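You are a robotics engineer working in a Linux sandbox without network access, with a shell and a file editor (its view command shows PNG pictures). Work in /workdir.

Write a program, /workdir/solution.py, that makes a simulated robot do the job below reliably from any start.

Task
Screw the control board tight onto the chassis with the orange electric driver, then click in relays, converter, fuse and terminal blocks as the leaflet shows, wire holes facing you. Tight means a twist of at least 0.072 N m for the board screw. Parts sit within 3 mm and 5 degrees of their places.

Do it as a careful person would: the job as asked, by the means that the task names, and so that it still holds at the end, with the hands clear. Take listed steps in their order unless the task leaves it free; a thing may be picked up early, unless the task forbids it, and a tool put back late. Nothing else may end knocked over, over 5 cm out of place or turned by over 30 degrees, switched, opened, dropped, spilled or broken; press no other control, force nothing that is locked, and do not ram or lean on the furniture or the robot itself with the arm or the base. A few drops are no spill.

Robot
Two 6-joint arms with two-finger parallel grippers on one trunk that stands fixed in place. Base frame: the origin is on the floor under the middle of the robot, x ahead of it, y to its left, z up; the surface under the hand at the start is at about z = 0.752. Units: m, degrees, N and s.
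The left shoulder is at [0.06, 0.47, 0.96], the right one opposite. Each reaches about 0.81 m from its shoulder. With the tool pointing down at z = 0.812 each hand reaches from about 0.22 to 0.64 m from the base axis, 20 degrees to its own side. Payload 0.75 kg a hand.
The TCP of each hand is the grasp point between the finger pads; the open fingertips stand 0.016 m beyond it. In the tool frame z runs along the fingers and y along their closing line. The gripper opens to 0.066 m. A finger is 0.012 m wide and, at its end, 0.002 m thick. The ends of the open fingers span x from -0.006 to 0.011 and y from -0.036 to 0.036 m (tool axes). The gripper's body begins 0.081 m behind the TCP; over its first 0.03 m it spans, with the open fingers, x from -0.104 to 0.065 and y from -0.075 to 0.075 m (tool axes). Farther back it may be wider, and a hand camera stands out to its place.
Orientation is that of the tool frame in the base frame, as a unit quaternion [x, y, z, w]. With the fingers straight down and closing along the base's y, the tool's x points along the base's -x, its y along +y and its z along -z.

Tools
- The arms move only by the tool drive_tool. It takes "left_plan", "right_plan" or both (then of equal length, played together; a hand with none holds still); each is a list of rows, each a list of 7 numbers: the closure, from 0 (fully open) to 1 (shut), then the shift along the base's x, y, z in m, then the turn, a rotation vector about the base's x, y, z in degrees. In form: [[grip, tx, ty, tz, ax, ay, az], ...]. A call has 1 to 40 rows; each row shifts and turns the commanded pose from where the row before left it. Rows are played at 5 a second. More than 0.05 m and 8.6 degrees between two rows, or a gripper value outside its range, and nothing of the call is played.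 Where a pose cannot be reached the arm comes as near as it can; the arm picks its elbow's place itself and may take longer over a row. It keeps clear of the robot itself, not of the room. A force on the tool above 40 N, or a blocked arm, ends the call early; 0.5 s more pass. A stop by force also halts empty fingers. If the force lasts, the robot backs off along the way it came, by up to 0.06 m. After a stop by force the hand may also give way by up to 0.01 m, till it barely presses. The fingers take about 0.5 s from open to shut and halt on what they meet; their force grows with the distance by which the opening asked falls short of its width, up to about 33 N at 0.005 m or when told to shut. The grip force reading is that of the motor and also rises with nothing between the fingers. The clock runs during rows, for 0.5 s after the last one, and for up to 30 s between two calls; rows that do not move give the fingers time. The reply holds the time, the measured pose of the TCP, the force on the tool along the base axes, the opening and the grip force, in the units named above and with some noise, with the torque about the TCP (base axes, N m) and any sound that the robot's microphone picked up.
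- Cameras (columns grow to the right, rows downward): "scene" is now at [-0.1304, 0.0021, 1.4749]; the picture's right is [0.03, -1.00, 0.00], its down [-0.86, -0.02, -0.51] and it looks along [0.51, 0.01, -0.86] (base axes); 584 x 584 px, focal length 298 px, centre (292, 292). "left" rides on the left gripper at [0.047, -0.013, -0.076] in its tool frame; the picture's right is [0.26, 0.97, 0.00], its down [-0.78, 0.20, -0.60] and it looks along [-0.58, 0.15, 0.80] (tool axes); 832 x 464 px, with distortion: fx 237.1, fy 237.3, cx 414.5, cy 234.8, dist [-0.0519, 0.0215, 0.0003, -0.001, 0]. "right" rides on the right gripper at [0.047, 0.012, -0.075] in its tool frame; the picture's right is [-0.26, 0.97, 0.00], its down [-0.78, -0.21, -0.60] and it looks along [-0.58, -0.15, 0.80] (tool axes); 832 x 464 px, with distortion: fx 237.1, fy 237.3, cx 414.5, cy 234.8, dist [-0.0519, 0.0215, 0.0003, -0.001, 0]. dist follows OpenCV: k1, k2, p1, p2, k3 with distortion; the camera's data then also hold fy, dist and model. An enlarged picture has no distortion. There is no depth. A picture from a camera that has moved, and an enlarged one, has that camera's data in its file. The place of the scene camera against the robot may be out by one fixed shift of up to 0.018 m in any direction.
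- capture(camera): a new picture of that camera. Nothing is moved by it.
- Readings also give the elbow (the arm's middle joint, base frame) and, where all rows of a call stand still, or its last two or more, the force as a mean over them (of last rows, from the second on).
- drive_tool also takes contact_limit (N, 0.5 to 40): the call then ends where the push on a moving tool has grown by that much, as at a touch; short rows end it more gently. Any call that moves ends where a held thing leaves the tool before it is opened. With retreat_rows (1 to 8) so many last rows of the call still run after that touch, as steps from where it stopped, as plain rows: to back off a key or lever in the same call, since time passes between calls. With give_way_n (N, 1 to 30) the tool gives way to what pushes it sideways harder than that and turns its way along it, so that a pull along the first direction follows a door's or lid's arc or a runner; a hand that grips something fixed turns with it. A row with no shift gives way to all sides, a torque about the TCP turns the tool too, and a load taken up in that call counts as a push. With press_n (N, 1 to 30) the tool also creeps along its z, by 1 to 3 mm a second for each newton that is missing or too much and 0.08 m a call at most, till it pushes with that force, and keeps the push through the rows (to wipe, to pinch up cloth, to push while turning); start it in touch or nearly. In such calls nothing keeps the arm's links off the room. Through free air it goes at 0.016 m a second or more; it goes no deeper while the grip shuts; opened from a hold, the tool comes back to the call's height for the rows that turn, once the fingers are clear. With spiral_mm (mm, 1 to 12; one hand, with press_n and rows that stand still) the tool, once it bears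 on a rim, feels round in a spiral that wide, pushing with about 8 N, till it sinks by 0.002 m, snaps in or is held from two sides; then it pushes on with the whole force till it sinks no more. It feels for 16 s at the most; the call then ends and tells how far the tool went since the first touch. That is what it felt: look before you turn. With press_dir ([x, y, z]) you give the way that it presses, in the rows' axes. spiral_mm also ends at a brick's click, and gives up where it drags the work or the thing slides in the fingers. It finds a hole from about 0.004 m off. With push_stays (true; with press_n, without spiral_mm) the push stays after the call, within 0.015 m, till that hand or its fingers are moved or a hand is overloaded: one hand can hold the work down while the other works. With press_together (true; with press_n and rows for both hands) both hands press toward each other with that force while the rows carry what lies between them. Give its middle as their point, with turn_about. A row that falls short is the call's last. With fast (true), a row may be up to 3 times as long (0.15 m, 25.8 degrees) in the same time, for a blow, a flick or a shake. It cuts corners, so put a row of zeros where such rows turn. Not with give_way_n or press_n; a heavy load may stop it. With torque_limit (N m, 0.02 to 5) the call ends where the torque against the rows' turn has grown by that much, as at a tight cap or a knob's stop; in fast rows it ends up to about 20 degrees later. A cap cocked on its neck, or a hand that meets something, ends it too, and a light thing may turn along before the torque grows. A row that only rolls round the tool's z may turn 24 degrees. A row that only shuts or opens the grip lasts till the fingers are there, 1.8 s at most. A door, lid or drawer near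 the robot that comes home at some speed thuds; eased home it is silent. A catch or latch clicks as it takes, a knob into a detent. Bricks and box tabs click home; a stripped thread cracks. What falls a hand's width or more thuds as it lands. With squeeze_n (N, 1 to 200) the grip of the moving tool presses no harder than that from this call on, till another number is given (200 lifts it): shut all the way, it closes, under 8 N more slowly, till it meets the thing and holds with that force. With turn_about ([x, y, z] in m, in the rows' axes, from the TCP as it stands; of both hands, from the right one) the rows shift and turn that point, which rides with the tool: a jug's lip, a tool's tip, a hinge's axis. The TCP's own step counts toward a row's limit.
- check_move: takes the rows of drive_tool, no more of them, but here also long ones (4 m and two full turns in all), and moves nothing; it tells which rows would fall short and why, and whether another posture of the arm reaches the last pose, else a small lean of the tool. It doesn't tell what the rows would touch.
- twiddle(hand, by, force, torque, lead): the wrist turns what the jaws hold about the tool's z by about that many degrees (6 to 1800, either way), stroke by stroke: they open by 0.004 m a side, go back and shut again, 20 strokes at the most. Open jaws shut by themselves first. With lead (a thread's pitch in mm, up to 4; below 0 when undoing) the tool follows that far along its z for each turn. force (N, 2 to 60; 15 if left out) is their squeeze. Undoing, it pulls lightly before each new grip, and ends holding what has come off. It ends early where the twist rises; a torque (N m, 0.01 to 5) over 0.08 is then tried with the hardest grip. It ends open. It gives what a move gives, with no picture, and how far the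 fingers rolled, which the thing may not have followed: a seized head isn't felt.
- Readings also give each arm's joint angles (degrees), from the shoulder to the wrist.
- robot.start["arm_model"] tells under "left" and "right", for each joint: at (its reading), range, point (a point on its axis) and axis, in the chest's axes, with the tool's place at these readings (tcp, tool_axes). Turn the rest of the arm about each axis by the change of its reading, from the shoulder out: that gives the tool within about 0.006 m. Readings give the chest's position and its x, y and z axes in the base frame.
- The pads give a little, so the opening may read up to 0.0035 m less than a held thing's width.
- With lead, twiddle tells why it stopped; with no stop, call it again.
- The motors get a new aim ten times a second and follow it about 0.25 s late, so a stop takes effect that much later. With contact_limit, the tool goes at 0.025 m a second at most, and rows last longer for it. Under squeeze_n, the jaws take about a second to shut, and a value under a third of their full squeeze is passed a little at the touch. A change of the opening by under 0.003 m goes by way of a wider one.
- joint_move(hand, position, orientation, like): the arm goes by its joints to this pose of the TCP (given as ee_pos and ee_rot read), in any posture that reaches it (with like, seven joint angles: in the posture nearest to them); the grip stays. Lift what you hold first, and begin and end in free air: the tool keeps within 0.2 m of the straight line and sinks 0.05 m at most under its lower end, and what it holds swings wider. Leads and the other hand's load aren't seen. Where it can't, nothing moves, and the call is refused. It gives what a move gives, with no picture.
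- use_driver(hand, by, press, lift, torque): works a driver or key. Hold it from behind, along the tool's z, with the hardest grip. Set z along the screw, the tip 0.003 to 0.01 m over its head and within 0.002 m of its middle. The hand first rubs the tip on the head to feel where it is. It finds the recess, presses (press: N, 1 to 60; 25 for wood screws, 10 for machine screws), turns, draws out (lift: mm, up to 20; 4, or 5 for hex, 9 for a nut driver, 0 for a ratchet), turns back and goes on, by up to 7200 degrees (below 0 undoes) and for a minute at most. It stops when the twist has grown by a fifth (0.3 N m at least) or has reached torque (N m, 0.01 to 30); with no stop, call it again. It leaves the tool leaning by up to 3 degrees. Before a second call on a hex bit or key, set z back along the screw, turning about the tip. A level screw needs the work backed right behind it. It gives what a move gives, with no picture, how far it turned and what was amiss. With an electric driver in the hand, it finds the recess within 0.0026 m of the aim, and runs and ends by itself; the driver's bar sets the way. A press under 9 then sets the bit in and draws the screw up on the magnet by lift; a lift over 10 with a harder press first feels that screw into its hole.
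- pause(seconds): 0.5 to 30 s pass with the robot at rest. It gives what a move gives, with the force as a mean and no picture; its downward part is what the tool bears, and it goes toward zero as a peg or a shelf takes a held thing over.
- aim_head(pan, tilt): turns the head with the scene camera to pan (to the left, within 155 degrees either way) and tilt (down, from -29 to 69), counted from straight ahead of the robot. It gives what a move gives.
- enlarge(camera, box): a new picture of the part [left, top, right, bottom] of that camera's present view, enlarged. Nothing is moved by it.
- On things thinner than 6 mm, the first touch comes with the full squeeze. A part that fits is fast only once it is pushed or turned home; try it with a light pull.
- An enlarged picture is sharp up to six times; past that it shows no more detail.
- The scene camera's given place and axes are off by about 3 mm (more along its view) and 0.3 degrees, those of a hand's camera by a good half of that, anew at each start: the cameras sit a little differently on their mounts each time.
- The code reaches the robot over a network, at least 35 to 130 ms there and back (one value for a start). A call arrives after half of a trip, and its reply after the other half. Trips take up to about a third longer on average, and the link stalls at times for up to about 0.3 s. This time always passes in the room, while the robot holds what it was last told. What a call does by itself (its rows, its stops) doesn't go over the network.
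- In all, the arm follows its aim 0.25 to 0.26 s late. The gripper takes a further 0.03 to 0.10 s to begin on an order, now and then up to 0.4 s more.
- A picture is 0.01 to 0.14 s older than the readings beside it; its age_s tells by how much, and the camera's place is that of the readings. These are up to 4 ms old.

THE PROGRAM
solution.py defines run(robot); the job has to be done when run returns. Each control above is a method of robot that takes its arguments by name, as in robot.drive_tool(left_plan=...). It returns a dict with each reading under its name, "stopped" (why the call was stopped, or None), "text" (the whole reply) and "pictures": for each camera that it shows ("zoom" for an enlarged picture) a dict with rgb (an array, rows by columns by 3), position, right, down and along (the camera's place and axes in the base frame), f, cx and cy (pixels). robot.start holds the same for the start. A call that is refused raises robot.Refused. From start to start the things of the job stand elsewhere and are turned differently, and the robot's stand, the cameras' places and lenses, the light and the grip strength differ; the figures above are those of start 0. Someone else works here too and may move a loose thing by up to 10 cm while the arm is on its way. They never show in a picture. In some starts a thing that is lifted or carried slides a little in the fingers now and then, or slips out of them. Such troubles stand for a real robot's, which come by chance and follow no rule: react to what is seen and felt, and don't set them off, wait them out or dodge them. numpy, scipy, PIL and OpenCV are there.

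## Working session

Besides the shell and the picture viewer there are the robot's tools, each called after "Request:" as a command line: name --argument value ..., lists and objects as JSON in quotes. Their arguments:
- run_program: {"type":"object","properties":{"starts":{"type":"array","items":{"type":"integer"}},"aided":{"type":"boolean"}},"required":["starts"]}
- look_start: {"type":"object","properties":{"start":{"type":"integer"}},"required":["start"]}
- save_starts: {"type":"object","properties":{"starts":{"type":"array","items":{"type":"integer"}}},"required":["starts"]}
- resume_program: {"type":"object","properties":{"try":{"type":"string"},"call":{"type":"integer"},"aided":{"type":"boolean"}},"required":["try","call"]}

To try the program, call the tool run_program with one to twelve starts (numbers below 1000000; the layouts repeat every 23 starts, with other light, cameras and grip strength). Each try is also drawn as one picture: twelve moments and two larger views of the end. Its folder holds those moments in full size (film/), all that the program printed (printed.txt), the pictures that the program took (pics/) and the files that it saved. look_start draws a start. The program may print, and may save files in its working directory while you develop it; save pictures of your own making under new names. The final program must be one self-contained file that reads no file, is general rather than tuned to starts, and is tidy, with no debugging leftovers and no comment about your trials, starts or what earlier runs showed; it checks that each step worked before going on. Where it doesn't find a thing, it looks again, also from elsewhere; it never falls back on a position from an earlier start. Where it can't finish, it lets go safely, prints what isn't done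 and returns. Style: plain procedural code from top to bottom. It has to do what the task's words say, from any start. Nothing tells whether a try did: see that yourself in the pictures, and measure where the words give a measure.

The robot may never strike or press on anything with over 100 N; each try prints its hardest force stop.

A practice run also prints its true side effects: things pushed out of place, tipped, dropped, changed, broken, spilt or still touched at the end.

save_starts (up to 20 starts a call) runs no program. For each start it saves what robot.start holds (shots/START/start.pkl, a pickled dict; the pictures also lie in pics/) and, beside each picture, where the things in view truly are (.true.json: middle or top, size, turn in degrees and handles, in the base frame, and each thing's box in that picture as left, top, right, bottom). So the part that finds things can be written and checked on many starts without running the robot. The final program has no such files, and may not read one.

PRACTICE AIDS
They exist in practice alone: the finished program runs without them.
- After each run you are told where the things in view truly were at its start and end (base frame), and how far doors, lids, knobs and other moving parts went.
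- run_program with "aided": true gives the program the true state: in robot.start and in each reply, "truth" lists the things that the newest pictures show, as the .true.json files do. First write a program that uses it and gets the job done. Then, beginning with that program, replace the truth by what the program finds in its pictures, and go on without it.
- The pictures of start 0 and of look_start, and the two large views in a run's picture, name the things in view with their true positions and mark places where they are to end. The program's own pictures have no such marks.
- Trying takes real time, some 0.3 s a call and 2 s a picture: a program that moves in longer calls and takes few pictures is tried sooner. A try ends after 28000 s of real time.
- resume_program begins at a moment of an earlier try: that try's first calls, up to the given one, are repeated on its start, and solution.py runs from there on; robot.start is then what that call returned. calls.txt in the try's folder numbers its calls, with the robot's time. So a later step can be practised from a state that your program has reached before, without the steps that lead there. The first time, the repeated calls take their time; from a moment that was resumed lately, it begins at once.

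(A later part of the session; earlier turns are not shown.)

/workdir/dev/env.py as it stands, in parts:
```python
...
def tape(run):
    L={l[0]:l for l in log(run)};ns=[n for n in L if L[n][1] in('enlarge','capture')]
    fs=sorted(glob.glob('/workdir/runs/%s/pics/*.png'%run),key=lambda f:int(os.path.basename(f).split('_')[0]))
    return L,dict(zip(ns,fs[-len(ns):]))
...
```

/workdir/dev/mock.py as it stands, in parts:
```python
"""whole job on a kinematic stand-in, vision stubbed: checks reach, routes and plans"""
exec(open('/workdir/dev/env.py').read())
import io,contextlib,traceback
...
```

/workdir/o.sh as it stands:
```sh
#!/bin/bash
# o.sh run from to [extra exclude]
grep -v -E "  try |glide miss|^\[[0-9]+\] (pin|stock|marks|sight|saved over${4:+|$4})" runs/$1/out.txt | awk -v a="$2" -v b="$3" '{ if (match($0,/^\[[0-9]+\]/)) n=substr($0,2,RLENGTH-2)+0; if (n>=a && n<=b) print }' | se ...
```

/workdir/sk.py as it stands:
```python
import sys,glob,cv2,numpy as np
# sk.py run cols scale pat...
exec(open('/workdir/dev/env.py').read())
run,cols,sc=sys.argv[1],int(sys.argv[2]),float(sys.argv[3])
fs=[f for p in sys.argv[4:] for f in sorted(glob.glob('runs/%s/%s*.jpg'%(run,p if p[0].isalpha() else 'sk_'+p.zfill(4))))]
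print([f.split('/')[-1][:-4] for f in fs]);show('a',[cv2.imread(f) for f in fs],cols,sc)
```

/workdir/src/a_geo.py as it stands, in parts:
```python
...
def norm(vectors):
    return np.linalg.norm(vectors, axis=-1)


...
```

Request:
run_program --starts '[32,34,24,25]' --aided true

```text
start 32: the program ran to its end; ended at 1022 s after 730 calls; force stops 0; side effects: none; picture: runs/027_start32/film.png
truly, at the start (base frame, m): control board middle [0.415, 0.41, 0.775], turned -90.0 degrees; board screw middle [0.347, 0.252, 0.75], turned 98.0 degrees; board screw middle [0.391, -0.235, 0.75], turned -157.0 degrees; board screw middle [0.362, -0.013, 0.75], turned -87.0 degrees; blue relay middle [0.625, 0.188, 0.757], turned -25.0 degrees; yellow relay middle [0.298, 0.35, 0.757], turned -61.0 degrees; yellow relay middle [0.427, 0.27, 0.757], turned 101.0 degrees; blue relay middle [0.577, 0.507, 0.761], turned 149.0 degrees; white converter middle [0.654, 0.387, 0.753], turned 139.0 degrees; red fuse carrier middle [0.473, 0.554, 0.753], turned -61.0 degrees; grey terminal block middle [0.339, -0.255, 0.751], turned -162.0 degrees; green terminal block middle [0.363, -0.315, 0.751], turned -142.0 degrees; orange terminal block middle [0.39, -0.404, 0.751], turned 27.0 degrees; terminal tray middle [0.465, -0.22, 0.744], turned -90.0 degrees; electric cross screwdriver middle [0.624, -0.187, 0.899], turned -90.0 degrees; relay tray middle [0.619, 0.439, 0.744], turned -91.0 degrees
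truly, at the end (base frame, m): control board middle [0.48, 0.101, 0.785], turned -90.0 degrees; blue relay middle [0.528, 0.044, 0.792], turned -90.0 degrees; yellow relay middle [0.528, 0.082, 0.792], turned 90.0 degrees; yellow relay middle [0.528, 0.119, 0.792], turned 90.0 degrees; blue relay middle [0.528, 0.157, 0.792], turned 90.0 degrees; white converter middle [0.478, 0.159, 0.784], turned 90.0 degrees; red fuse carrier middle [0.477, 0.045, 0.788], turned -90.0 degrees; grey terminal block middle [0.423, 0.095, 0.786], turned -91.0 degrees; green terminal block middle [0.423, 0.149, 0.786], turned -90.0 degrees; orange terminal block middle [0.423, 0.049, 0.786], turned -91.0 degrees; board rest middle [0.415, 0.41, 0.75], turned -90.0 degrees
truly, parts that move: way bar (green end pushed in: it drives in; red: o slides from -5 (shut) to 5 (open) mm: 5 at the start, 5 to 5 on the way, 5 at the end; electric cross screwdriver shaft turns from 0 (shut) to 360 (open) degrees: -0 at the start, -15301.7 to -0 on the way, -15301.7 at the end
done 23 of 23
While trying to tighten the screw at (63, 100): the right arm was stopped on its way

start 34: the program ran to its end; ended at 1217 s after 935 calls; force stops 0; side effects: none; picture: runs/027_start34/film.png
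truly, at the start (base frame, m): control board middle [0.384, 0.392, 0.775], turned -93.0 degrees; board screw middle [0.624, 0.02, 0.75], turned -70.0 degrees; board screw middle [0.43, -0.079, 0.75], turned 51.0 degrees; board screw middle [0.339, -0.335, 0.75], turned -23.0 degrees; board screw middle [0.597, -0.001, 0.75], turned -52.0 degrees; blue relay middle [0.732, 0.499, 0.757], turned 124.0 degrees; yellow relay middle [0.565, 0.426, 0.761], turned 53.0 degrees; yellow relay middle [0.558, 0.509, 0.761], turned 5.0 degrees; blue relay middle [0.566, 0.56, 0.761], turned 159.0 degrees; white converter middle [0.632, 0.105, 0.749], turned -67.0 degrees; red fuse carrier middle [0.672, 0.436, 0.753], turned -132.0 degrees; grey terminal block middle [0.341, 0.027, 0.751], turned -31.0 degrees; green terminal block middle [0.542, -0.235, 0.751], turned -127.0 degrees; orange terminal block middle [0.615, -0.107, 0.751], turned -174.0 degrees; electric cross screwdriver middle [0.624, -0.187, 0.899], turned -90.0 degrees; terminal tray middle [0.465, -0.22, 0.744], turned -90.0 degrees
truly, at the end (base frame, m): control board middle [0.479, 0.101, 0.785], turned -90.0 degrees; board screw middle [0.416, 0.2, 0.766], turned -103.0 degrees; blue relay middle [0.527, 0.045, 0.792], turned 90.0 degrees; yellow relay middle [0.527, 0.082, 0.792], turned -90.0 degrees; yellow relay middle [0.527, 0.12, 0.792], turned -89.0 degrees; blue relay middle [0.527, 0.157, 0.792], turned 90.0 degrees; white converter middle [0.477, 0.159, 0.784], turned -90.0 degrees; red fuse carrier middle [0.478, 0.046, 0.788], turned -90.0 degrees; grey terminal block middle [0.422, 0.095, 0.786], turned -90.0 degrees; green terminal block middle [0.422, 0.149, 0.786], turned -91.0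 degrees; orange terminal block middle [0.615, -0.107, 0.751], turned -174.0 degrees; board rest middle [0.384, 0.392, 0.75], turned -93.0 degrees
truly, parts that move: way bar (green end pushed in: it drives in; red: o slides from -5 (shut) to 5 (open) mm: 5 at the start, 5 to 5 on the way, 5 at the end; electric cross screwdriver shaft turns from 0 (shut) to 360 (open) degrees: -0 at the start, -12628.8 to -0 on the way, -12628.8 at the end
done 22 of 23
While trying to set a screw at (-63, -100): no hand can get at the screw
While trying to tighten the screw at (63, 100): the right arm was stopped on its way
While trying to click in the orange terminal block at (-57, -52.2): no hand can get at the orange terminal block
While trying to click in the orange terminal block at (-57, -52.2): no hand can get at the orange terminal block
While trying to click in the orange terminal block at (-57, -52.2): no orange terminal block is to be seen
While trying to click in the orange terminal block at (-57, -52.2): no hand can get at the orange terminal block
While trying to click in the orange terminal block at (-57, -52.2): no hand can get at the orange terminal block
While trying to click in the orange terminal block at (-57, -52.2): no orange terminal block is to be seen

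start 24: the program ran to its end; ended at 1018 s after 841 calls; force stops 0; side effects: none; picture: runs/027_start24/film.png
truly, at the start (base frame, m): control board middle [0.448, 0.295, 0.775], turned -102.0 degrees; board screw middle [0.377, -0.092, 0.75], turned 133.0 degrees; board screw middle [0.458, -0.408, 0.75], turned 139.0 degrees; board screw middle [0.368, 0.063, 0.75], turned 137.0 degrees; board screw middle [0.44, -0.443, 0.75], turned 134.0 degrees; blue relay middle [0.688, 0.117, 0.757], turned 98.0 degrees; yellow relay middle [0.398, 0.012, 0.757], turned -17.0 degrees; yellow relay middle [0.75, 0.306, 0.757], turned -28.0 degrees; blue relay middle [0.614, 0.486, 0.757], turned 141.0 degrees; white converter middle [0.626, 0.346, 0.753], turned 25.0 degrees; red fuse carrier middle [0.535, 0.497, 0.753], turned 112.0 degrees; grey terminal block middle [0.45, -0.237, 0.751], turned -22.0 degrees; green terminal block middle [0.507, -0.213, 0.755], turned -118.0 degrees; orange terminal block middle [0.366, -0.14, 0.751], turned 171.0 degrees; control chassis middle [0.53, 0.0, 0.765], turned -90.0 degrees; terminal tray middle [0.516, -0.271, 0.744], turned -90.0 degrees
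truly, at the end (base frame, m): control board middle [0.529, -0.001, 0.785], turned -90.0 degrees; board screw middle [0.564, 0.113, 0.758], turned -59.0 degrees; board screw middle [0.473, 0.093, 0.782], turned 168.0 degrees; blue relay middle [0.688, 0.117, 0.757], turned 98.0 degrees; yellow relay middle [0.398, 0.012, 0.757], turned -17.0 degrees; yellow relay middle [0.75, 0.306, 0.757], turned -28.0 degrees; blue relay middle [0.614, 0.486, 0.757], turned 141.0 degrees; white converter middle [0.626, 0.346, 0.753], turned 25.0 degrees; red fuse carrier middle [0.535, 0.497, 0.753], turned 112.0 degrees; grey terminal block middle [0.45, -0.237, 0.751], turned -22.0 degrees; green terminal block middle [0.507, -0.213, 0.755], turned -118.0 degrees; orange terminal block middle [0.366, -0.14, 0.751], turned 171.0 degrees
truly, parts that move: way bar (green end pushed in: it drives in; red: o slides from -5 (shut) to 5 (open) mm: 5 at the start, 5 to 5 on the way, 5 at the end; electric cross screwdriver shaft turns from 0 (shut) to 360 (open) degrees: 0.1 at the start, -8424.4 to 0.1 on the way, -8424.4 at the end
done 11 of 23
While trying to tighten the screw at (-63, 100): the screw doesn't get tight
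While trying to tighten the screw at (-63, 100): the screw doesn't get tight
While trying to tighten the screw at (-63, 100): the screw doesn't get tight
While trying to tighten the screw at (-63, 100): the screw doesn't get tight
While trying to tighten the screw at (-63, 100): the screw doesn't get tight
While trying to tighten the screw at (-63, 100): the screw doesn't get tight

start 25: the program ran to its end; ended at 723 s after 525 calls; force stops 0; side effects: none; picture: runs/027_start25/film.png
truly, at the start (base frame, m): control board middle [0.351, 0.364, 0.775], turned -96.0 degrees; board screw middle [0.389, -0.276, 0.747], turned 98.0 degrees; board screw middle [0.262, -0.013, 0.75], turned 18.0 degrees; board screw middle [0.49, -0.229, 0.75], turned -129.0 degrees; board screw middle [0.574, -0.071, 0.75], turned -171.0 degrees; blue relay middle [0.57, 0.473, 0.761], turned 161.0 degrees; yellow relay middle [0.51, 0.415, 0.761], turned 158.0 degrees; yellow relay middle [0.566, 0.252, 0.757], turned 103.0 degrees; blue relay middle [0.597, -0.001, 0.757], turned -41.0 degrees; white converter middle [0.425, 0.638, 0.749], turned -74.0 degrees; red fuse carrier middle [0.605, 0.174, 0.753], turned 163.0 degrees; grey terminal block middle [0.302, -0.048, 0.751], turned 101.0 degrees; green terminal block middle [0.296, -0.378, 0.751], turned 133.0 degrees; orange terminal block middle [0.359, -0.106, 0.751], turned -35.0 degrees; electric cross screwdriver middle [0.574, -0.188, 0.899], turned -90.0 degrees; control chassis middle [0.43, 0.1, 0.765], turned -90.0 degrees
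truly, at the end (base frame, m): control board middle [0.429, 0.1, 0.785], turned -90.0 degrees; board screw middle [0.367, 0.2, 0.766], turned -141.0 degrees; blue relay middle [0.57, 0.473, 0.761], turned 161.0 degrees; yellow relay middle [0.51, 0.415, 0.761], turned 158.0 degrees; yellow relay middle [0.566, 0.252, 0.757], turned 103.0 degrees; blue relay middle [0.597, -0.001, 0.757], turned -41.0 degrees; white converter middle [0.425, 0.638, 0.749], turned -74.0 degrees; red fuse carrier middle [0.605, 0.174, 0.753], turned 163.0 degrees; grey terminal block middle [0.302, -0.048, 0.751], turned 101.0 degrees; green terminal block middle [0.296, -0.378, 0.751], turned 133.0 degrees; orange terminal block middle [0.359, -0.106, 0.751], turned -35.0 degrees; board rest middle [0.351, 0.364, 0.75], turned -96.0 degrees
truly, parts that move: way bar (green end pushed in: it drives in; red: o slides from -5 (shut) to 5 (open) mm: 5 at the start, 5 to 5 on the way, 5 at the end; electric cross screwdriver shaft turns from 0 (shut) to 360 (open) degrees: -0 at the start, -0 to -0 on the way, -0 at the end
done 12 of 23
While trying to set a screw at (-63, 100): the right hand doesn't reach
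While trying to tighten the screw at (63, 100): the screw doesn't get tight
While trying to tighten the screw at (63, 100): the right arm was stopped on its way
While trying to tighten the screw at (63, 100): the right arm was stopped on its way
While trying to tighten the screw at (63, 100): the right arm was stopped on its way
While trying to tighten the screw at (63, 100): the right arm was stopped on its way
While trying to tighten the screw at (63, 100): the right arm was stopped on its way
While clearing the right hand: the right arm was stopped on its way
```

```bash
cd /workdir; cat > d.sh <<'E'
#!/bin/bash
./o.sh $1 $2 $3 "push|found|ring|settle${4:+|$4}" | awk '/\] drive /{printf "%s%s/%s ", (d?"":"  drive " $1 " "), $3, $NF; d=1; next} {if(d)print ""; d=0; print}' | sed 's/np.float64//g; s/\] \([0-9-]\)/ \1/g' | cut -c1-300
E
chmod +x d.sh; grep -E "STEP" runs/027_start24/out.txt | tail -8; ./d.sh 027_start24 280 400 | head -70
```

```text
[38] STEP 4 seat the board
[72] STEP 5 set a screw at (63, 100)
[109] STEP 6 set a screw at (-63, 100)
[142] STEP 7 set a screw at (63, -100)
[172] STEP 8 set a screw at (-63, -100)
[201] STEP 9 tighten the screw at (-63, -100)
[244] STEP 10 tighten the screw at (63, -100)
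[281] STEP 11 tighten the screw at (-63, 100)
  drive [280 -1.21/0.02] 
The screw at (63, -100) is tight: it twists back with 0.43 N m.
[281] saved step11 t=386 cpu=49
[281] STEP 11 tighten the screw at (-63, 100)
[289] load 405 0.869 [-1.15 -0.3 -0.23 -1.64 -0.2 -0.3 ] tip [-1.12 -1.39 0.31]
[294] load 419 0.845 [-0.04 -0.08 -0.34 -0.26 -0. 0.09] tip [-0.04 0.16 -0.33]
[296] tip 215 0.757 [0.43 0.08 0.33]
  drive [299 -4.24/0.01] 
[303] load 396 0.827 [-0.44 0.37 -0.24 -0.25 -1.16 -0.37] tip [-0.32 -0.73 3.11]
[306] tip 203 0.71 [-0.43 0.1 -0.33]
  drive [310 -3.63/0.03] 
[314] load 408 0.843 [0.32 -0.13 0.31 -0.03 -1.12 -0.07] tip [0.38 -0.33 3.51]
[317] tip 215 0.749 [-0.06 -0.08 -0.32]
  drive [320 -3.6/-0.01] 
[324] load 408 0.84 [0.18 0.22 0.07 0.21 -0.71 -0.24] tip [0.18 -0.47 2.09]
[327] tip 221 0.757 [-0.13 -0.21 0. ]
  drive [331 -3.74/0.02] 
[335] load 405 0.828 [0.27 0.3 -0.03 0.24 -0.61 -0.07] tip [0.25 0.1 1.73]
While trying to tighten the screw at (-63, 100): the screw doesn't get tight
[337] saved trouble t=446 cpu=55
[342] load 226 0.919 [-0.33 -0.38 0.1 0.81 0.07 0.39] tip [-0.32 0.7 -0.11]
[346] load 225 0.918 [-0.04 -0.18 -0.04 0.72 0. 0.03] tip [-0.04 -0.11 -0.07]
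[348] dab 0 [0. 0.] [-0.79 -0.99 -4.3 ]
[349] deeper [-0.88 -0.32 -6.44]
[355] seated driver 253 0.923 [-1.19 0.27 -0.07 -0.29 -1.18 -0.54]
[368] driver plan right 4.59 [0. 0. 0.17 95 [(1.1), (1.4)]
[372] close driver 95 104 1.26 [-0.95 0.44 -0.01 -0.27 0.44 1.64]
[374] near 198 0.917 0.902 [0.21 -0.14 -0.04 0.14 -0.15 -0.06]
[376] opening 41.8 42 [1. 0.37 -0.36 -0.21 0.04 -0.33]
[384] load 390 0.844 [0.84 0.21 0.45 -0.5 -0.29 -0.4 ] tip [0.91 -1.08 1.27]
[389] load 436 0.879 [-0.1 0.02 -0.09 -0.11 -0. 0.01] tip [-0.1 0.03 -0.07]
[391] tip 215 0.736 [0.49 0.02 0.41]
  drive [394 -4.16/-0.02] 
[398] load 408 0.852 [-0.49 0.19 -0.75 -0.25 -0.85 0.11] tip [-0.31 0.44 1.74]
```

```bash
cd /workdir; ./d.sh 027_start24 72 281 | head -90; cat > dev/tr.py <<'E'
exec(open('/workdir/dev/env.py').read())
L=tape(sys.argv[1])[0];seen={}
for n in L:
    if L[n][1] in('enlarge','capture'):
        for t in L[n][3].get('truth') or []:
            if sys.argv[2] in t['name'] and 'centre' in t and int(sys.argv[3])<=n<=int(sys.argv[4]):
                k=(tuple(t['centre']),t['tilt'])
                if not any(norm(np.subtract(k[0],o[0]))<.0015 and abs(k[1]-o[1])<2 for o in seen): seen[k]=n;print(n,*k,end='; ')
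print()
E
python3 dev/tr.py 027_start24 'board screw' 72 300
```

```text
[72] seated board 766 0.903 [-0.23 -0.45 0.03 0.01 -0.07 -0.03]
[72] saved step05 t=108 cpu=29
[72] STEP 5 set a screw at (63, 100)
[72] plan screw [0.38 -0.09 0.75] left cost 0.563 pitch 30 width 0.009 skew 0 stop None
[77] close screw 49 76 1.48 [-0.3 -0.07 -0.12 -0.44 -0.21 0.93]
[79] near 96 0.615 0.603 [0.33 -0.31 -0.62 -0.65 -0.38 0.09]
[81] opening 8 9 [0.1 -0.22 -0.78 -0.07 0.12 0.24]
[90] load 56 0.757 [0.57 0.09 -0.62 1.24 -0.75 -0.69] tip [0.38 -0.33 -0.51]
[94] dab 0 [0. 0.] [1.07 -1.13 -0.03]
[96] dab 1 [0. 0.] [1.08 -1.01 -0.08]
[100] load 57 0.62 [1.57 -0.19 3.4 0.38 1.76 -0.35] tip [1.98 -0.33 3.1 ]
[102] dab 2 [0. 0.] [-1.29 -0.59 -3.38]
[103] deeper [-0.57 0.01 -5.34]
[109] seated screw 18 0.419 [-0.49 -0.26 -6.27 0.47 -0.19 -0.02]
[109] saved step06 t=162 cpu=34
[109] STEP 6 set a screw at (-63, 100)
[109] plan screw [0.37 0.06 0.75] left cost 0.0109 pitch 0.0125 width 0.009 skew 0 stop None
[114] close screw 43 52 1.52 [0.1 0.28 -0.07 -0.18 -0.09 1.02]
[116] near 64 0.719 0.755 [0.08 -0.17 -0.88 -0.35 0.21 0.08]
[120] opening 7.8 9 [-0.1 0.06 0.32 0.05 -0.26 0.07]
[129] load 47 0.309 [10.77 0.31 9.95 -1.63 8.25 0.31] tip [13.3 0.82 9.79]
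[133] load 47 0.305 [-1.57 1.19 -0.85 -1.84 -3.07 1.37] tip [-3.09 2.38 -0.23]
[135] dab 0 [0. 0.] [0.55 -0.86 -1.68]
[136] deeper [0.61 -0.9 -5.24]
[142] seated screw 41 0.547 [-0.43 -0.41 -4.98 0.35 -0.17 -0.04]
[142] saved step07 t=206 cpu=38
[142] STEP 7 set a screw at (63, -100)
[142] plan screw [0.46 -0.41 0.75] right cost 0.783 pitch 22.5 width 0.009 skew 0 stop None
[146] close screw 52 66 1.57 [-0.6 0.24 -0.14 -0.15 -0.36 -1.25]
[148] near 92 0.63 0.734 [-0.43 -0.9 1.16 -0.25 0.1 -0.22]
[150] opening 7.8 9 [0.23 -0.19 0.15 -0.08 -0.08 -0.17]
[159] load 54 0.667 [-0.03 -0.08 0.98 -1.2 -0.13 0.56] tip [-0.07 0.32 0.99]
[161] dab 0 [0. 0.] [1.03 -0.26 0.32]
[165] dab 1 [0. 0.] [-0.83 -0.6 -3.88]
[166] deeper [-0.95 -0.7 -5.38]
[172] seated screw 54 0.562 [0.64 -0.04 2.53 1.33 1.27 0.01]
[172] saved step08 t=243 cpu=41
[172] STEP 8 set a screw at (-63, -100)
[172] plan screw [0.44 -0.44 0.75] right cost 0.015 pitch 0.0202 width 0.009 skew 0 stop None
[176] close screw 37 48 1.58 [0.18 0.62 -0.06 -0.05 -0.29 -0.08]
[178] near 82 0.804 0.88 [-0.1 -0.25 -0.73 0.03 -0.52 -0.02]
[180] opening 8 9 [-0.46 0.05 0.83 0.06 -0.34 0.17]
[190] load 37 0.587 [-0.01 -0.04 0.86 -0.19 0.18 -0. ] tip [0.05 0.02 0.87]
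[192] dab 0 [0. 0.] [1.41 -0.09 -0.54]
[194] dab 1 [0. 0.] [0.01 -0.05 -3.2 ]
[195] deeper [0.62 -0.14 -5.36]
[201] seated screw 34 0.453 [-0.49 0.05 -3.17 -0.46 -0.47 -0.03]
[201] saved step09 t=286 cpu=43
[201] STEP 9 tighten the screw at (-63, -100)
[201] driver plan right 5.76 [0. 0. 0.17 95 [(1.1), (1.1), (1.4), (1.1)]
[205] close driver 101 109 1.27 [-0.24 0.62 -0.99 0.11 0.09 0.86]
[207] near 197 0.966 0.951 [0.07 0.01 0.14 0.07 0.3 0. ]
[209] opening 41.8 42 [0.46 0.53 -0.39 -0.13 -0.03 0.27]
[215] load 347 0.813 [0.54 0.06 0.38 -0.4 -0.76 0.43] tip [0.71 1.2 2.55]
[220] load 364 0.845 [-0.08 -0.01 -0.08 -0.12 -0.01 0.07] tip [-0.08 0.18 -0.05]
[222] tip 248 0.844 [-0.18 0.76 -0.33]
  drive [227 5.6/0.01 5.28/-0.02 4.94/-0.02 4.4/0.01 4.11/-0.02 3.7/0.02 3.62/-0.05 2.95/0.04 2.45/-0.01 2.07/-0.03 1.86/-0.03 1.37/0.02 1.04/0.0 0.812/-0.02 0.328/-0.01 0.1/0.41 0.942/0.01] 
The screw at (-63, -100) is tight: it twists back with 0.41 N m.
[244] saved step10 t=342 cpu=47
[244] STEP 10 tighten the screw at (63, -100)
[251] load 358 0.84 [-0.09 -0.68 0.77 0.07 -1.33 -0.31] tip [0.17 -1.57 4.61]
[256] load 391 0.854 [-0.06 0.07 -0.09 -0.19 0.07 0.04] tip [-0.07 0.15 -0.28]
[258] tip 255 0.882 [0.14 0.6 0.4 ]
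  drive [264 5.88/-0.01 5.48/-0.01 4.96/0.1 4.34/0.0 3.9/0.01 3.47/-0.01 3.14/-0.01 2.78/-0.02 2.24/0.0 1.98/-0.03 1.58/0.03 1.1/-0.01 0.18/0.37 0.555/0.03 -0.856/0.26 -1.1/0.43 -1.21/0.02] 
The screw at (63, -100) is tight: it twists back with 0.43 N m.
[281] saved step11 t=386 cpu=49
[281] STEP 11 tighten the screw at (-63, 100)
72 (0.377, -0.092, 0.75) 0; 72 (0.458, -0.408, 0.75) 0; 72 (0.368, 0.063, 0.75) 0; 72 (0.44, -0.443, 0.75) 0; 85 (0.593, 0.1, 0.803) 3; 87 (0.595, 0.1, 0.792) 2; 98 (0.592, 0.1, 0.785) 3; 107 (0.565, 0.113, 0.758) 81; 124 (0.467, 0.101, 0.805) 0; 126 (0.468, 0.1, 0.793) 1; 131 (0.475, 0.094, 0.803) 8; 140 (0.474, 0.094, 0.782) 0; 154 (0.593, -0.099, 0.8) 1; 156 (0.594, -0.1, 0.787) 1; 170 (0.593, -0.1, 0.77) 0; 185 (0.465, -0.1, 0.802) 1; 187 (0.466, -0.101, 0.786) 1; 199 (0.467, -0.1, 0.77) 0; 247 (0.467, -0.1, 0.766) 0; 285 (0.593, -0.1, 0.766) 0; 
```

```bash
cd /workdir; python3 sk.py 027_start24 3 0.7 0100 0129 0109 0142
```

```text
['sk_0100_035', 'sk_0100_036', 'sk_0100_037', 'sk_0129_047', 'sk_0129_048', 'sk_0129_049', 'sk_0109_038', 'sk_0109_039', 'sk_0109_040', 'sk_0142_053', 'sk_0142_054', 'sk_0142_055']
```

View /workdir/view/a.jpg

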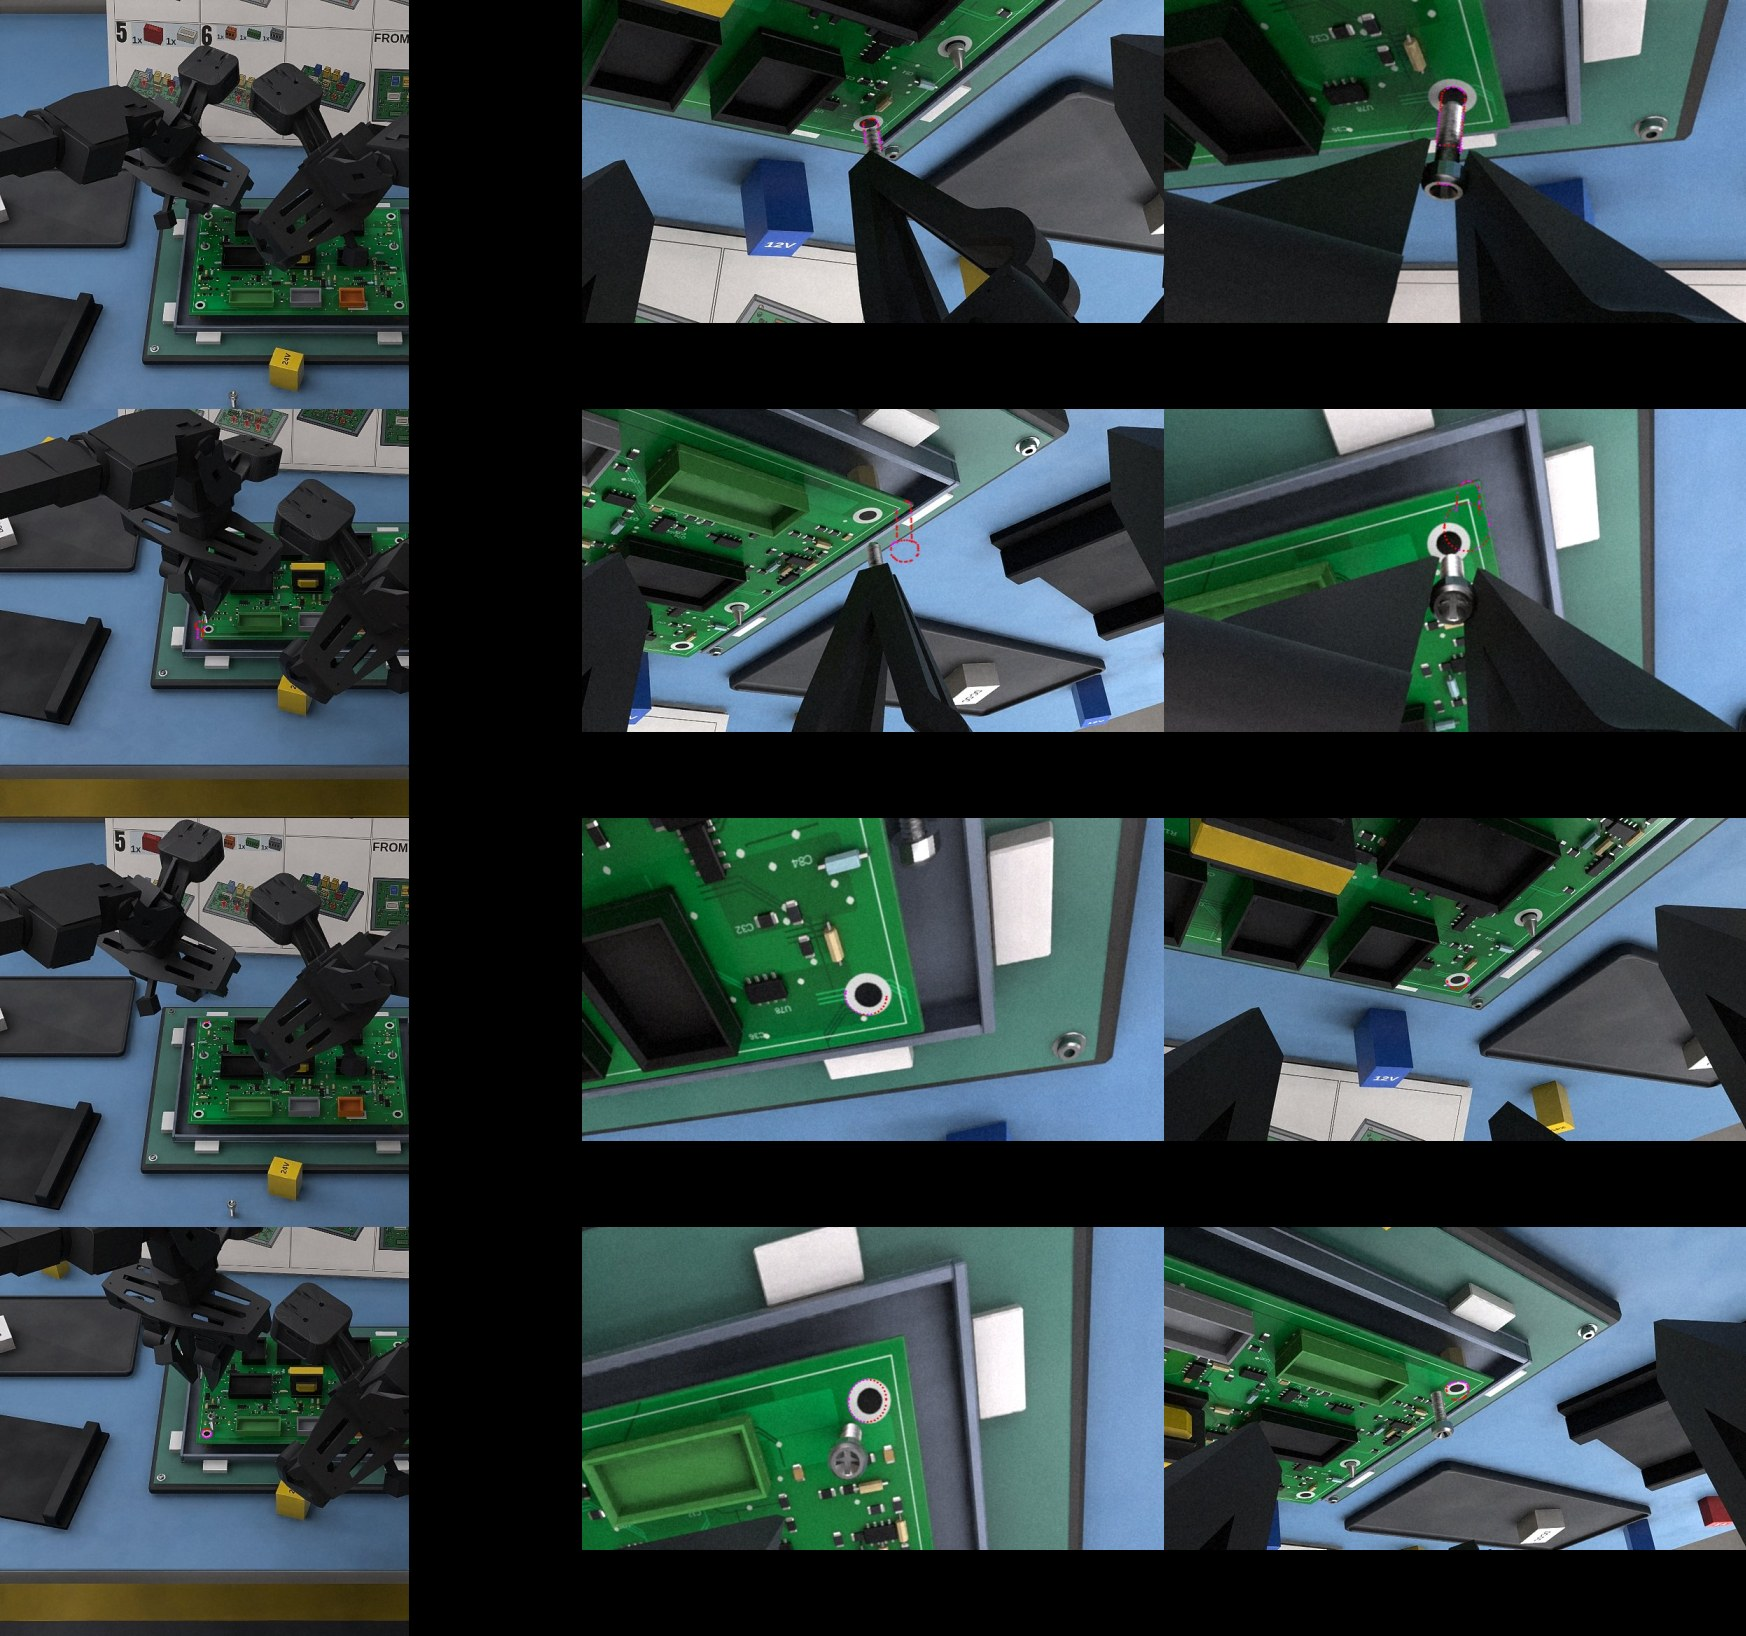

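```bash
cd /workdir; grep -h -A3 "seated screw" runs/02[57]*/out.txt | grep -E "seated|ring" | awk '/seated/{printf "\n%s %s %s %s", $1,$4,$5,$0~/xx/; next}{printf " %s",substr($3,1,1)}' | grep T; grep -E "STEP|^While|stopped'" runs/027_start25/out.txt | cut -c1-140 | tail -28
```

```text
[109] 18 0.419 0 T T T
[142] 41 0.547 0 T T T
[118] 39 0.52 0 T T T
[0] STEP 0 find the things
[17] STEP 1 calibrate the right hand
[27] STEP 2 calibrate the left hand
[38] STEP 3 fetch out what is hard to reach
[38] STEP 4 seat the board
[72] STEP 5 set a screw at (63, 100)
[118] STEP 6 set a screw at (-63, 100)
While trying to set a screw at (-63, 100): the right hand doesn't reach
[205] STEP 7 set a screw at (63, -100)
[235] STEP 8 set a screw at (-63, -100)
[262] STEP 9 tighten the screw at (-63, -100)
[301] STEP 10 tighten the screw at (63, -100)
[333] STEP 11 tighten the screw at (-63, 100)
[389] STEP 12 tighten the screw at (63, 100)
While trying to tighten the screw at (63, 100): the screw doesn't get tight
   # 466 drive_tool {'stopped': 'stopped in row 4 (right hand): the arm was blocked; the commanded pose is now the measured one', 'stopped i
While trying to tighten the screw at (63, 100): the right arm was stopped on its way
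   # 473 drive_tool {'stopped': 'stopped in row 20 (right hand): the arm was blocked; the commanded pose is now the measured one', 'stopped 
While trying to tighten the screw at (63, 100): the right arm was stopped on its way
   # 478 drive_tool {'stopped': 'stopped in row 21 (right hand): the arm was blocked; the commanded pose is now the measured one', 'stopped 
While trying to tighten the screw at (63, 100): the right arm was stopped on its way
   # 482 drive_tool {'stopped': 'stopped in row 21 (right hand): the arm was blocked; the commanded pose is now the measured one', 'stopped 
While trying to tighten the screw at (63, 100): the right arm was stopped on its way
   # 485 drive_tool {'stopped': 'stopped in row 22 (right hand): the arm was blocked; the commanded pose is now the measured one', 'stopped 
While trying to tighten the screw at (63, 100): the right arm was stopped on its way
   # 490 drive_tool {'stopped': 'stopped in row 39 (right hand): the arm was blocked; the commanded pose is now the measured one', 'stopped 
While clearing the right hand: the right arm was stopped on its way
```

```bash
cd /workdir && ls && wc -l src/* && cat build.sh final.sh && cat src/a_geo.py src/b_arm.py
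```

```text
build.sh
d.sh
dev
final.sh
o.sh
pics
rp.py
runs
shots
sk.py
solution.py
src
start0
view
    82 src/a_geo.py
   133 src/b_arm.py
   263 src/c_vis.py
   157 src/d_models.py
   208 src/e_look.py
   293 src/f_move.py
   342 src/g_find.py
   218 src/h_plan.py
   306 src/i_hand.py
   313 src/j_steps.py
   142 src/z_run.py
  2457 total
#!/bin/bash
# build.sh <dev script>: development build
cd /workdir && cat src/[a-z]_*.py dev/hooks.py "$@" > solution.py && python3 -c "import ast;ast.parse(open('solution.py').read())" && python3 -c "exec(open('solution.py').read())"
#!/bin/bash
cd /workdir && cat src/[a-z]_*.py | grep -v '# DEV$' > solution.py && python3 -c "exec(open('solution.py').read())" && wc -l solution.py && awk 'length>120{print FILENAME": "FNR": "length}' solution.py
import cv2
import numpy as np
from scipy.spatial.transform import Rotation

cv2.setNumThreads(1)

MM = 0.001
X, Y, Z = np.eye(3)


# ------------------------------------------------------------------ poses (4 x 4 matrices)

def turn(axis, degrees):
    """Rotation matrix about a unit axis."""
    x, y, z = axis
    k = np.array([[0, -z, y], [z, 0, -x], [-y, x, 0]])
    a = np.radians(degrees)
    return np.eye(3) + np.sin(a) * k + (1 - np.cos(a)) * (k @ k)


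def pose(position=(0, 0, 0), rotation=None):
    out = np.eye(4)
    out[:3, 3] = position
    if rotation is not None:
        out[:3, :3] = rotation
    return out


def inverse(frame):
    return pose(-frame[:3, :3].T @ frame[:3, 3], frame[:3, :3].T)


def carry(frame, points):
    return np.asarray(points) @ frame[:3, :3].T + frame[:3, 3]


def shifted(frame, by):
    return pose(frame[:3, 3] + by, frame[:3, :3])


def nudged(frame, twist, centre=None):
    """The frame shifted by twist[:3] and turned by twist[3:] (radians) about centre."""
    centre = frame[:3, 3] if centre is None else centre
    rotation = cv2.Rodrigues(np.array(twist[3:], float))[0]
    return pose(rotation @ (frame[:3, 3] - centre) + centre + twist[:3], rotation @ frame[:3, :3])


def twist_between(start, end, centre=None):
    """The twist with which nudged() takes start to end."""
    centre = start[:3, 3] if centre is None else centre
    change = end @ inverse(start)
    return np.r_[carry(change, centre) - centre, Rotation.from_matrix(change[:3, :3]).as_rotvec()]


def norm(vectors):
    return np.linalg.norm(vectors, axis=-1)


def unit(vectors):
    return vectors / np.maximum(norm(vectors), 1e-12)[..., None]


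def wrap(degrees, period=360):
    return (degrees + period / 2) % period - period / 2


def yaw_of(frame):
    return np.degrees(np.arctan2(frame[1, 0] - frame[0, 1], frame[0, 0] + frame[1, 1]))


def lean_of(frame):
    return np.degrees(np.arccos(np.clip(frame[2, 2], -1, 1)))


def upright(position, yaw):
    return pose(position, turn(Z, yaw))


def spread(mm, degrees):
    """Six standard deviations of a pose; each argument is one number or three."""
    return np.r_[np.ones(3) * mm * MM, np.ones(3) * np.radians(degrees)]


# ------------------------------------------------------------------ the arms
# Joint vectors are in degrees: heading, shoulder, elbow, forearm roll, wrist pitch, wrist roll.

UPPER_ARM, FOREARM, HAND = np.array([0.06, 0, 0.3]), 0.3, 0.19975
JOINT_LOW = np.array([-170, -60, 17, -170, -100, -172])
JOINT_HIGH = np.array([170, 69.7, 165, 170, 123, 172])
JOINT_SPARE = np.array([3, 1, 6, 5, 4, 5])
JOINT_STIFFNESS = np.radians([60, 300, 230, 80, 120, 20])       # N m for each degree
# How a hand truly lies against its readings: base twist, joint offsets, sag under gravity, tool twist.
ERROR_SIGMA = np.r_[spread(9, 0.4), np.radians([0.6, 1, 1, 2, 2, 3]), np.radians([1, 1.5, 0.6, 0.6]), spread(3, 0.7)]


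def new_arm(name, side, start):
    return {"name": name, "side": side, "signs": np.array([-side, 1, 1, -side, 1, -side]),
            "shoulder": np.round(np.add(start["chest position"], start["arm_model"][name]["point"][1]), 3),
            "error": np.zeros(len(ERROR_SIGMA)), "doubt": np.diag(ERROR_SIGMA ** 2), "rest": np.eye(4),
            "bias": np.zeros((2, 6)), "aim": None, "in step": False, "grip": 0.0, "gains": None,
            "load": None, "hold": np.eye(4), "width": 0.0}


def chain(arm, q):
    """The tool frame, the six joint axes and a point on each of them."""
    waist = turn(Z, q[0])
    fore = waist @ turn(Y, q[1] + q[2])
    rolled = fore @ turn(Z, q[3])
    tool = rolled @ turn(Y, q[4]) @ turn(Z, q[5])
    elbow = arm["shoulder"] + waist @ turn(Y, q[1]) @ UPPER_ARM
    wrist = elbow + fore[:, 2] * FOREARM
    axes = np.array([Z, waist[:, 1], waist[:, 1], fore[:, 2], rolled[:, 1], tool[:, 2]])
    points = np.array([arm["shoulder"], arm["shoulder"], elbow, wrist, wrist, wrist])
    return pose(wrist + tool[:, 2] * HAND, tool), axes, points


def jacobian(arm, q, point=None):
    """Twist of a point on the hand for each radian of each joint."""
    tool, axes, points = chain(arm, q)
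    return np.c_[np.cross(axes, (tool[:3, 3] if point is None else point) - points), axes].T


def gravity_levers(arm, q):
    """A measure of the arm's own weight on each joint."""
    tool, axes, points = chain(arm, q)
    elbow, wrist = points[2], points[3]
    levers = wrist + 0.09 * tool[:3, 2] - points
    levers[:3] += 0.8 * ((elbow + wrist) / 2 - points[:3])
    levers[1] += 0.6 * (elbow - points[1])
    return (levers[:, 0] * axes[:, 1] - levers[:, 1] * axes[:, 0]) * [0, 1, 1, 10, 10, 0]


def bent(arm, q):
    error = arm["error"]
    return np.degrees(error[6:12] + np.r_[0, error[12:16], 0] * gravity_levers(arm, q))


def error_frames(arm):
    error = arm["error"]
    return nudged(np.eye(4), error[:6], arm["shoulder"]), nudged(np.eye(4), error[16:]) @ arm["rest"]


def hand_frame(arm, q=None):
    """Where the fingers truly are at these joint readings."""
    q = arm["q"] if q is None else q
    base, tool = error_frames(arm)
    return base @ chain(arm, q + bent(arm, q))[0] @ tool


def ideal_joints(arm, tool, near):
    wrist = tool[:3, 3] - tool[:3, 2] * HAND - arm["shoulder"]
    upper = norm(UPPER_ARM)
    fold = (wrist @ wrist - upper ** 2 - FOREARM ** 2) / (2 * upper * FOREARM)
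    if abs(fold) > 1:
        return None
    fold, crook = np.arccos(fold), np.arctan2(UPPER_ARM[0], UPPER_ARM[2])
    rise = np.arctan2(norm(wrist[:2]), wrist[2]) - np.arctan2(FOREARM * np.sin(fold), upper + FOREARM * np.cos(fold))
    q = np.degrees([np.arctan2(wrist[1], wrist[0]), rise - crook, fold + crook])
    m = (turn(Z, q[0]) @ turn(Y, q[1] + q[2])).T @ tool[:3, :3]
    end = np.degrees([np.arctan2(m[1, 2], m[0, 2]), np.arccos(np.clip(m[2, 2], -1, 1)), np.arctan2(m[2, 1], -m[2, 0])])
    flipped = wrap(end * [1, -1, 1] + [180, 0, 180])
    roll = 0 if near is None else near[3]
    return np.r_[q, end if abs(end[0] - roll) <= abs(flipped[0] - roll) else flipped]


def joints_for(arm, frame, near=None, spare=0):
    """The joint readings at which the fingers are truly at frame, or None if out of reach; spare (0 to 1) keeps
    some of each joint's range in hand."""
    base, tool = error_frames(arm)
    q = ideal_joints(arm, inverse(base) @ frame @ inverse(tool), near)
    if q is None:
        return None
    q = q - bent(arm, q - bent(arm, q))
    return q if np.all(np.minimum(q - JOINT_LOW, JOINT_HIGH - q) > spare * JOINT_SPARE) else None


def error_slope(arm):
    """The hand's twist for a change of each number of the arm's error."""
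    frame, moves = hand_frame(arm), jacobian(arm, arm["q"])
    base = np.eye(6)
    base[:3, 3:] = np.cross(np.eye(3), frame[:3, 3] - arm["shoulder"]).T
    return np.hstack([base, moves, (moves * gravity_levers(arm, arm["q"]))[:, 1:5], np.kron(np.eye(2), frame[:3, :3])])


def learn_error(arm, seen, covariance):
    """Kalman update of the arm's error from one sighting of its true hand frame."""
    frame, slope = hand_frame(dict(arm, rest=np.eye(4))), error_slope(arm)
    miss = twist_between(frame, seen)
    scatter = np.diag(spread(0.8, 0.2) ** 2)
    total = slope @ arm["doubt"] @ slope.T + 4 * covariance + scatter
    if miss @ np.linalg.solve(total, miss) > 60:
        return False
    gain = arm["doubt"] @ slope.T @ np.linalg.inv(total)
    arm["error"] = arm["error"] + gain @ miss
    arm["doubt"] = arm["doubt"] - gain @ slope @ arm["doubt"]
    rest = scatter @ np.linalg.solve(total, miss)
    arm["rest"] = inverse(frame) @ nudged(frame, rest)
    return True


def sharpen_joints(arm, q, tool):
    """Joint readings and the tool's reading are both rounded; together they tell more."""
    grain = spread(0.1, 0.035)
    rows = np.vstack([jacobian(arm, q) / grain[:, None], np.eye(6) / np.radians(0.05)])
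    miss = np.r_[twist_between(chain(arm, q)[0], tool) / grain, np.zeros(6)]
    return q + np.degrees(np.linalg.lstsq(rows, miss, rcond=None)[0])


def take_readings(job, reply):
    for arm in job["arms"]:
        name = arm["name"]
        tool = pose(reply[name + "_ee_pos"], Rotation.from_quat(reply[name + "_ee_rot"]).as_matrix())
        arm["q"] = sharpen_joints(arm, np.delete(reply[name + "_joint angles"], 2) * arm["signs"], tool)
        arm["opening"], arm["force"] = reply[name + "_opening"], np.array(reply[name + "_contact_force"])
    return reply
```

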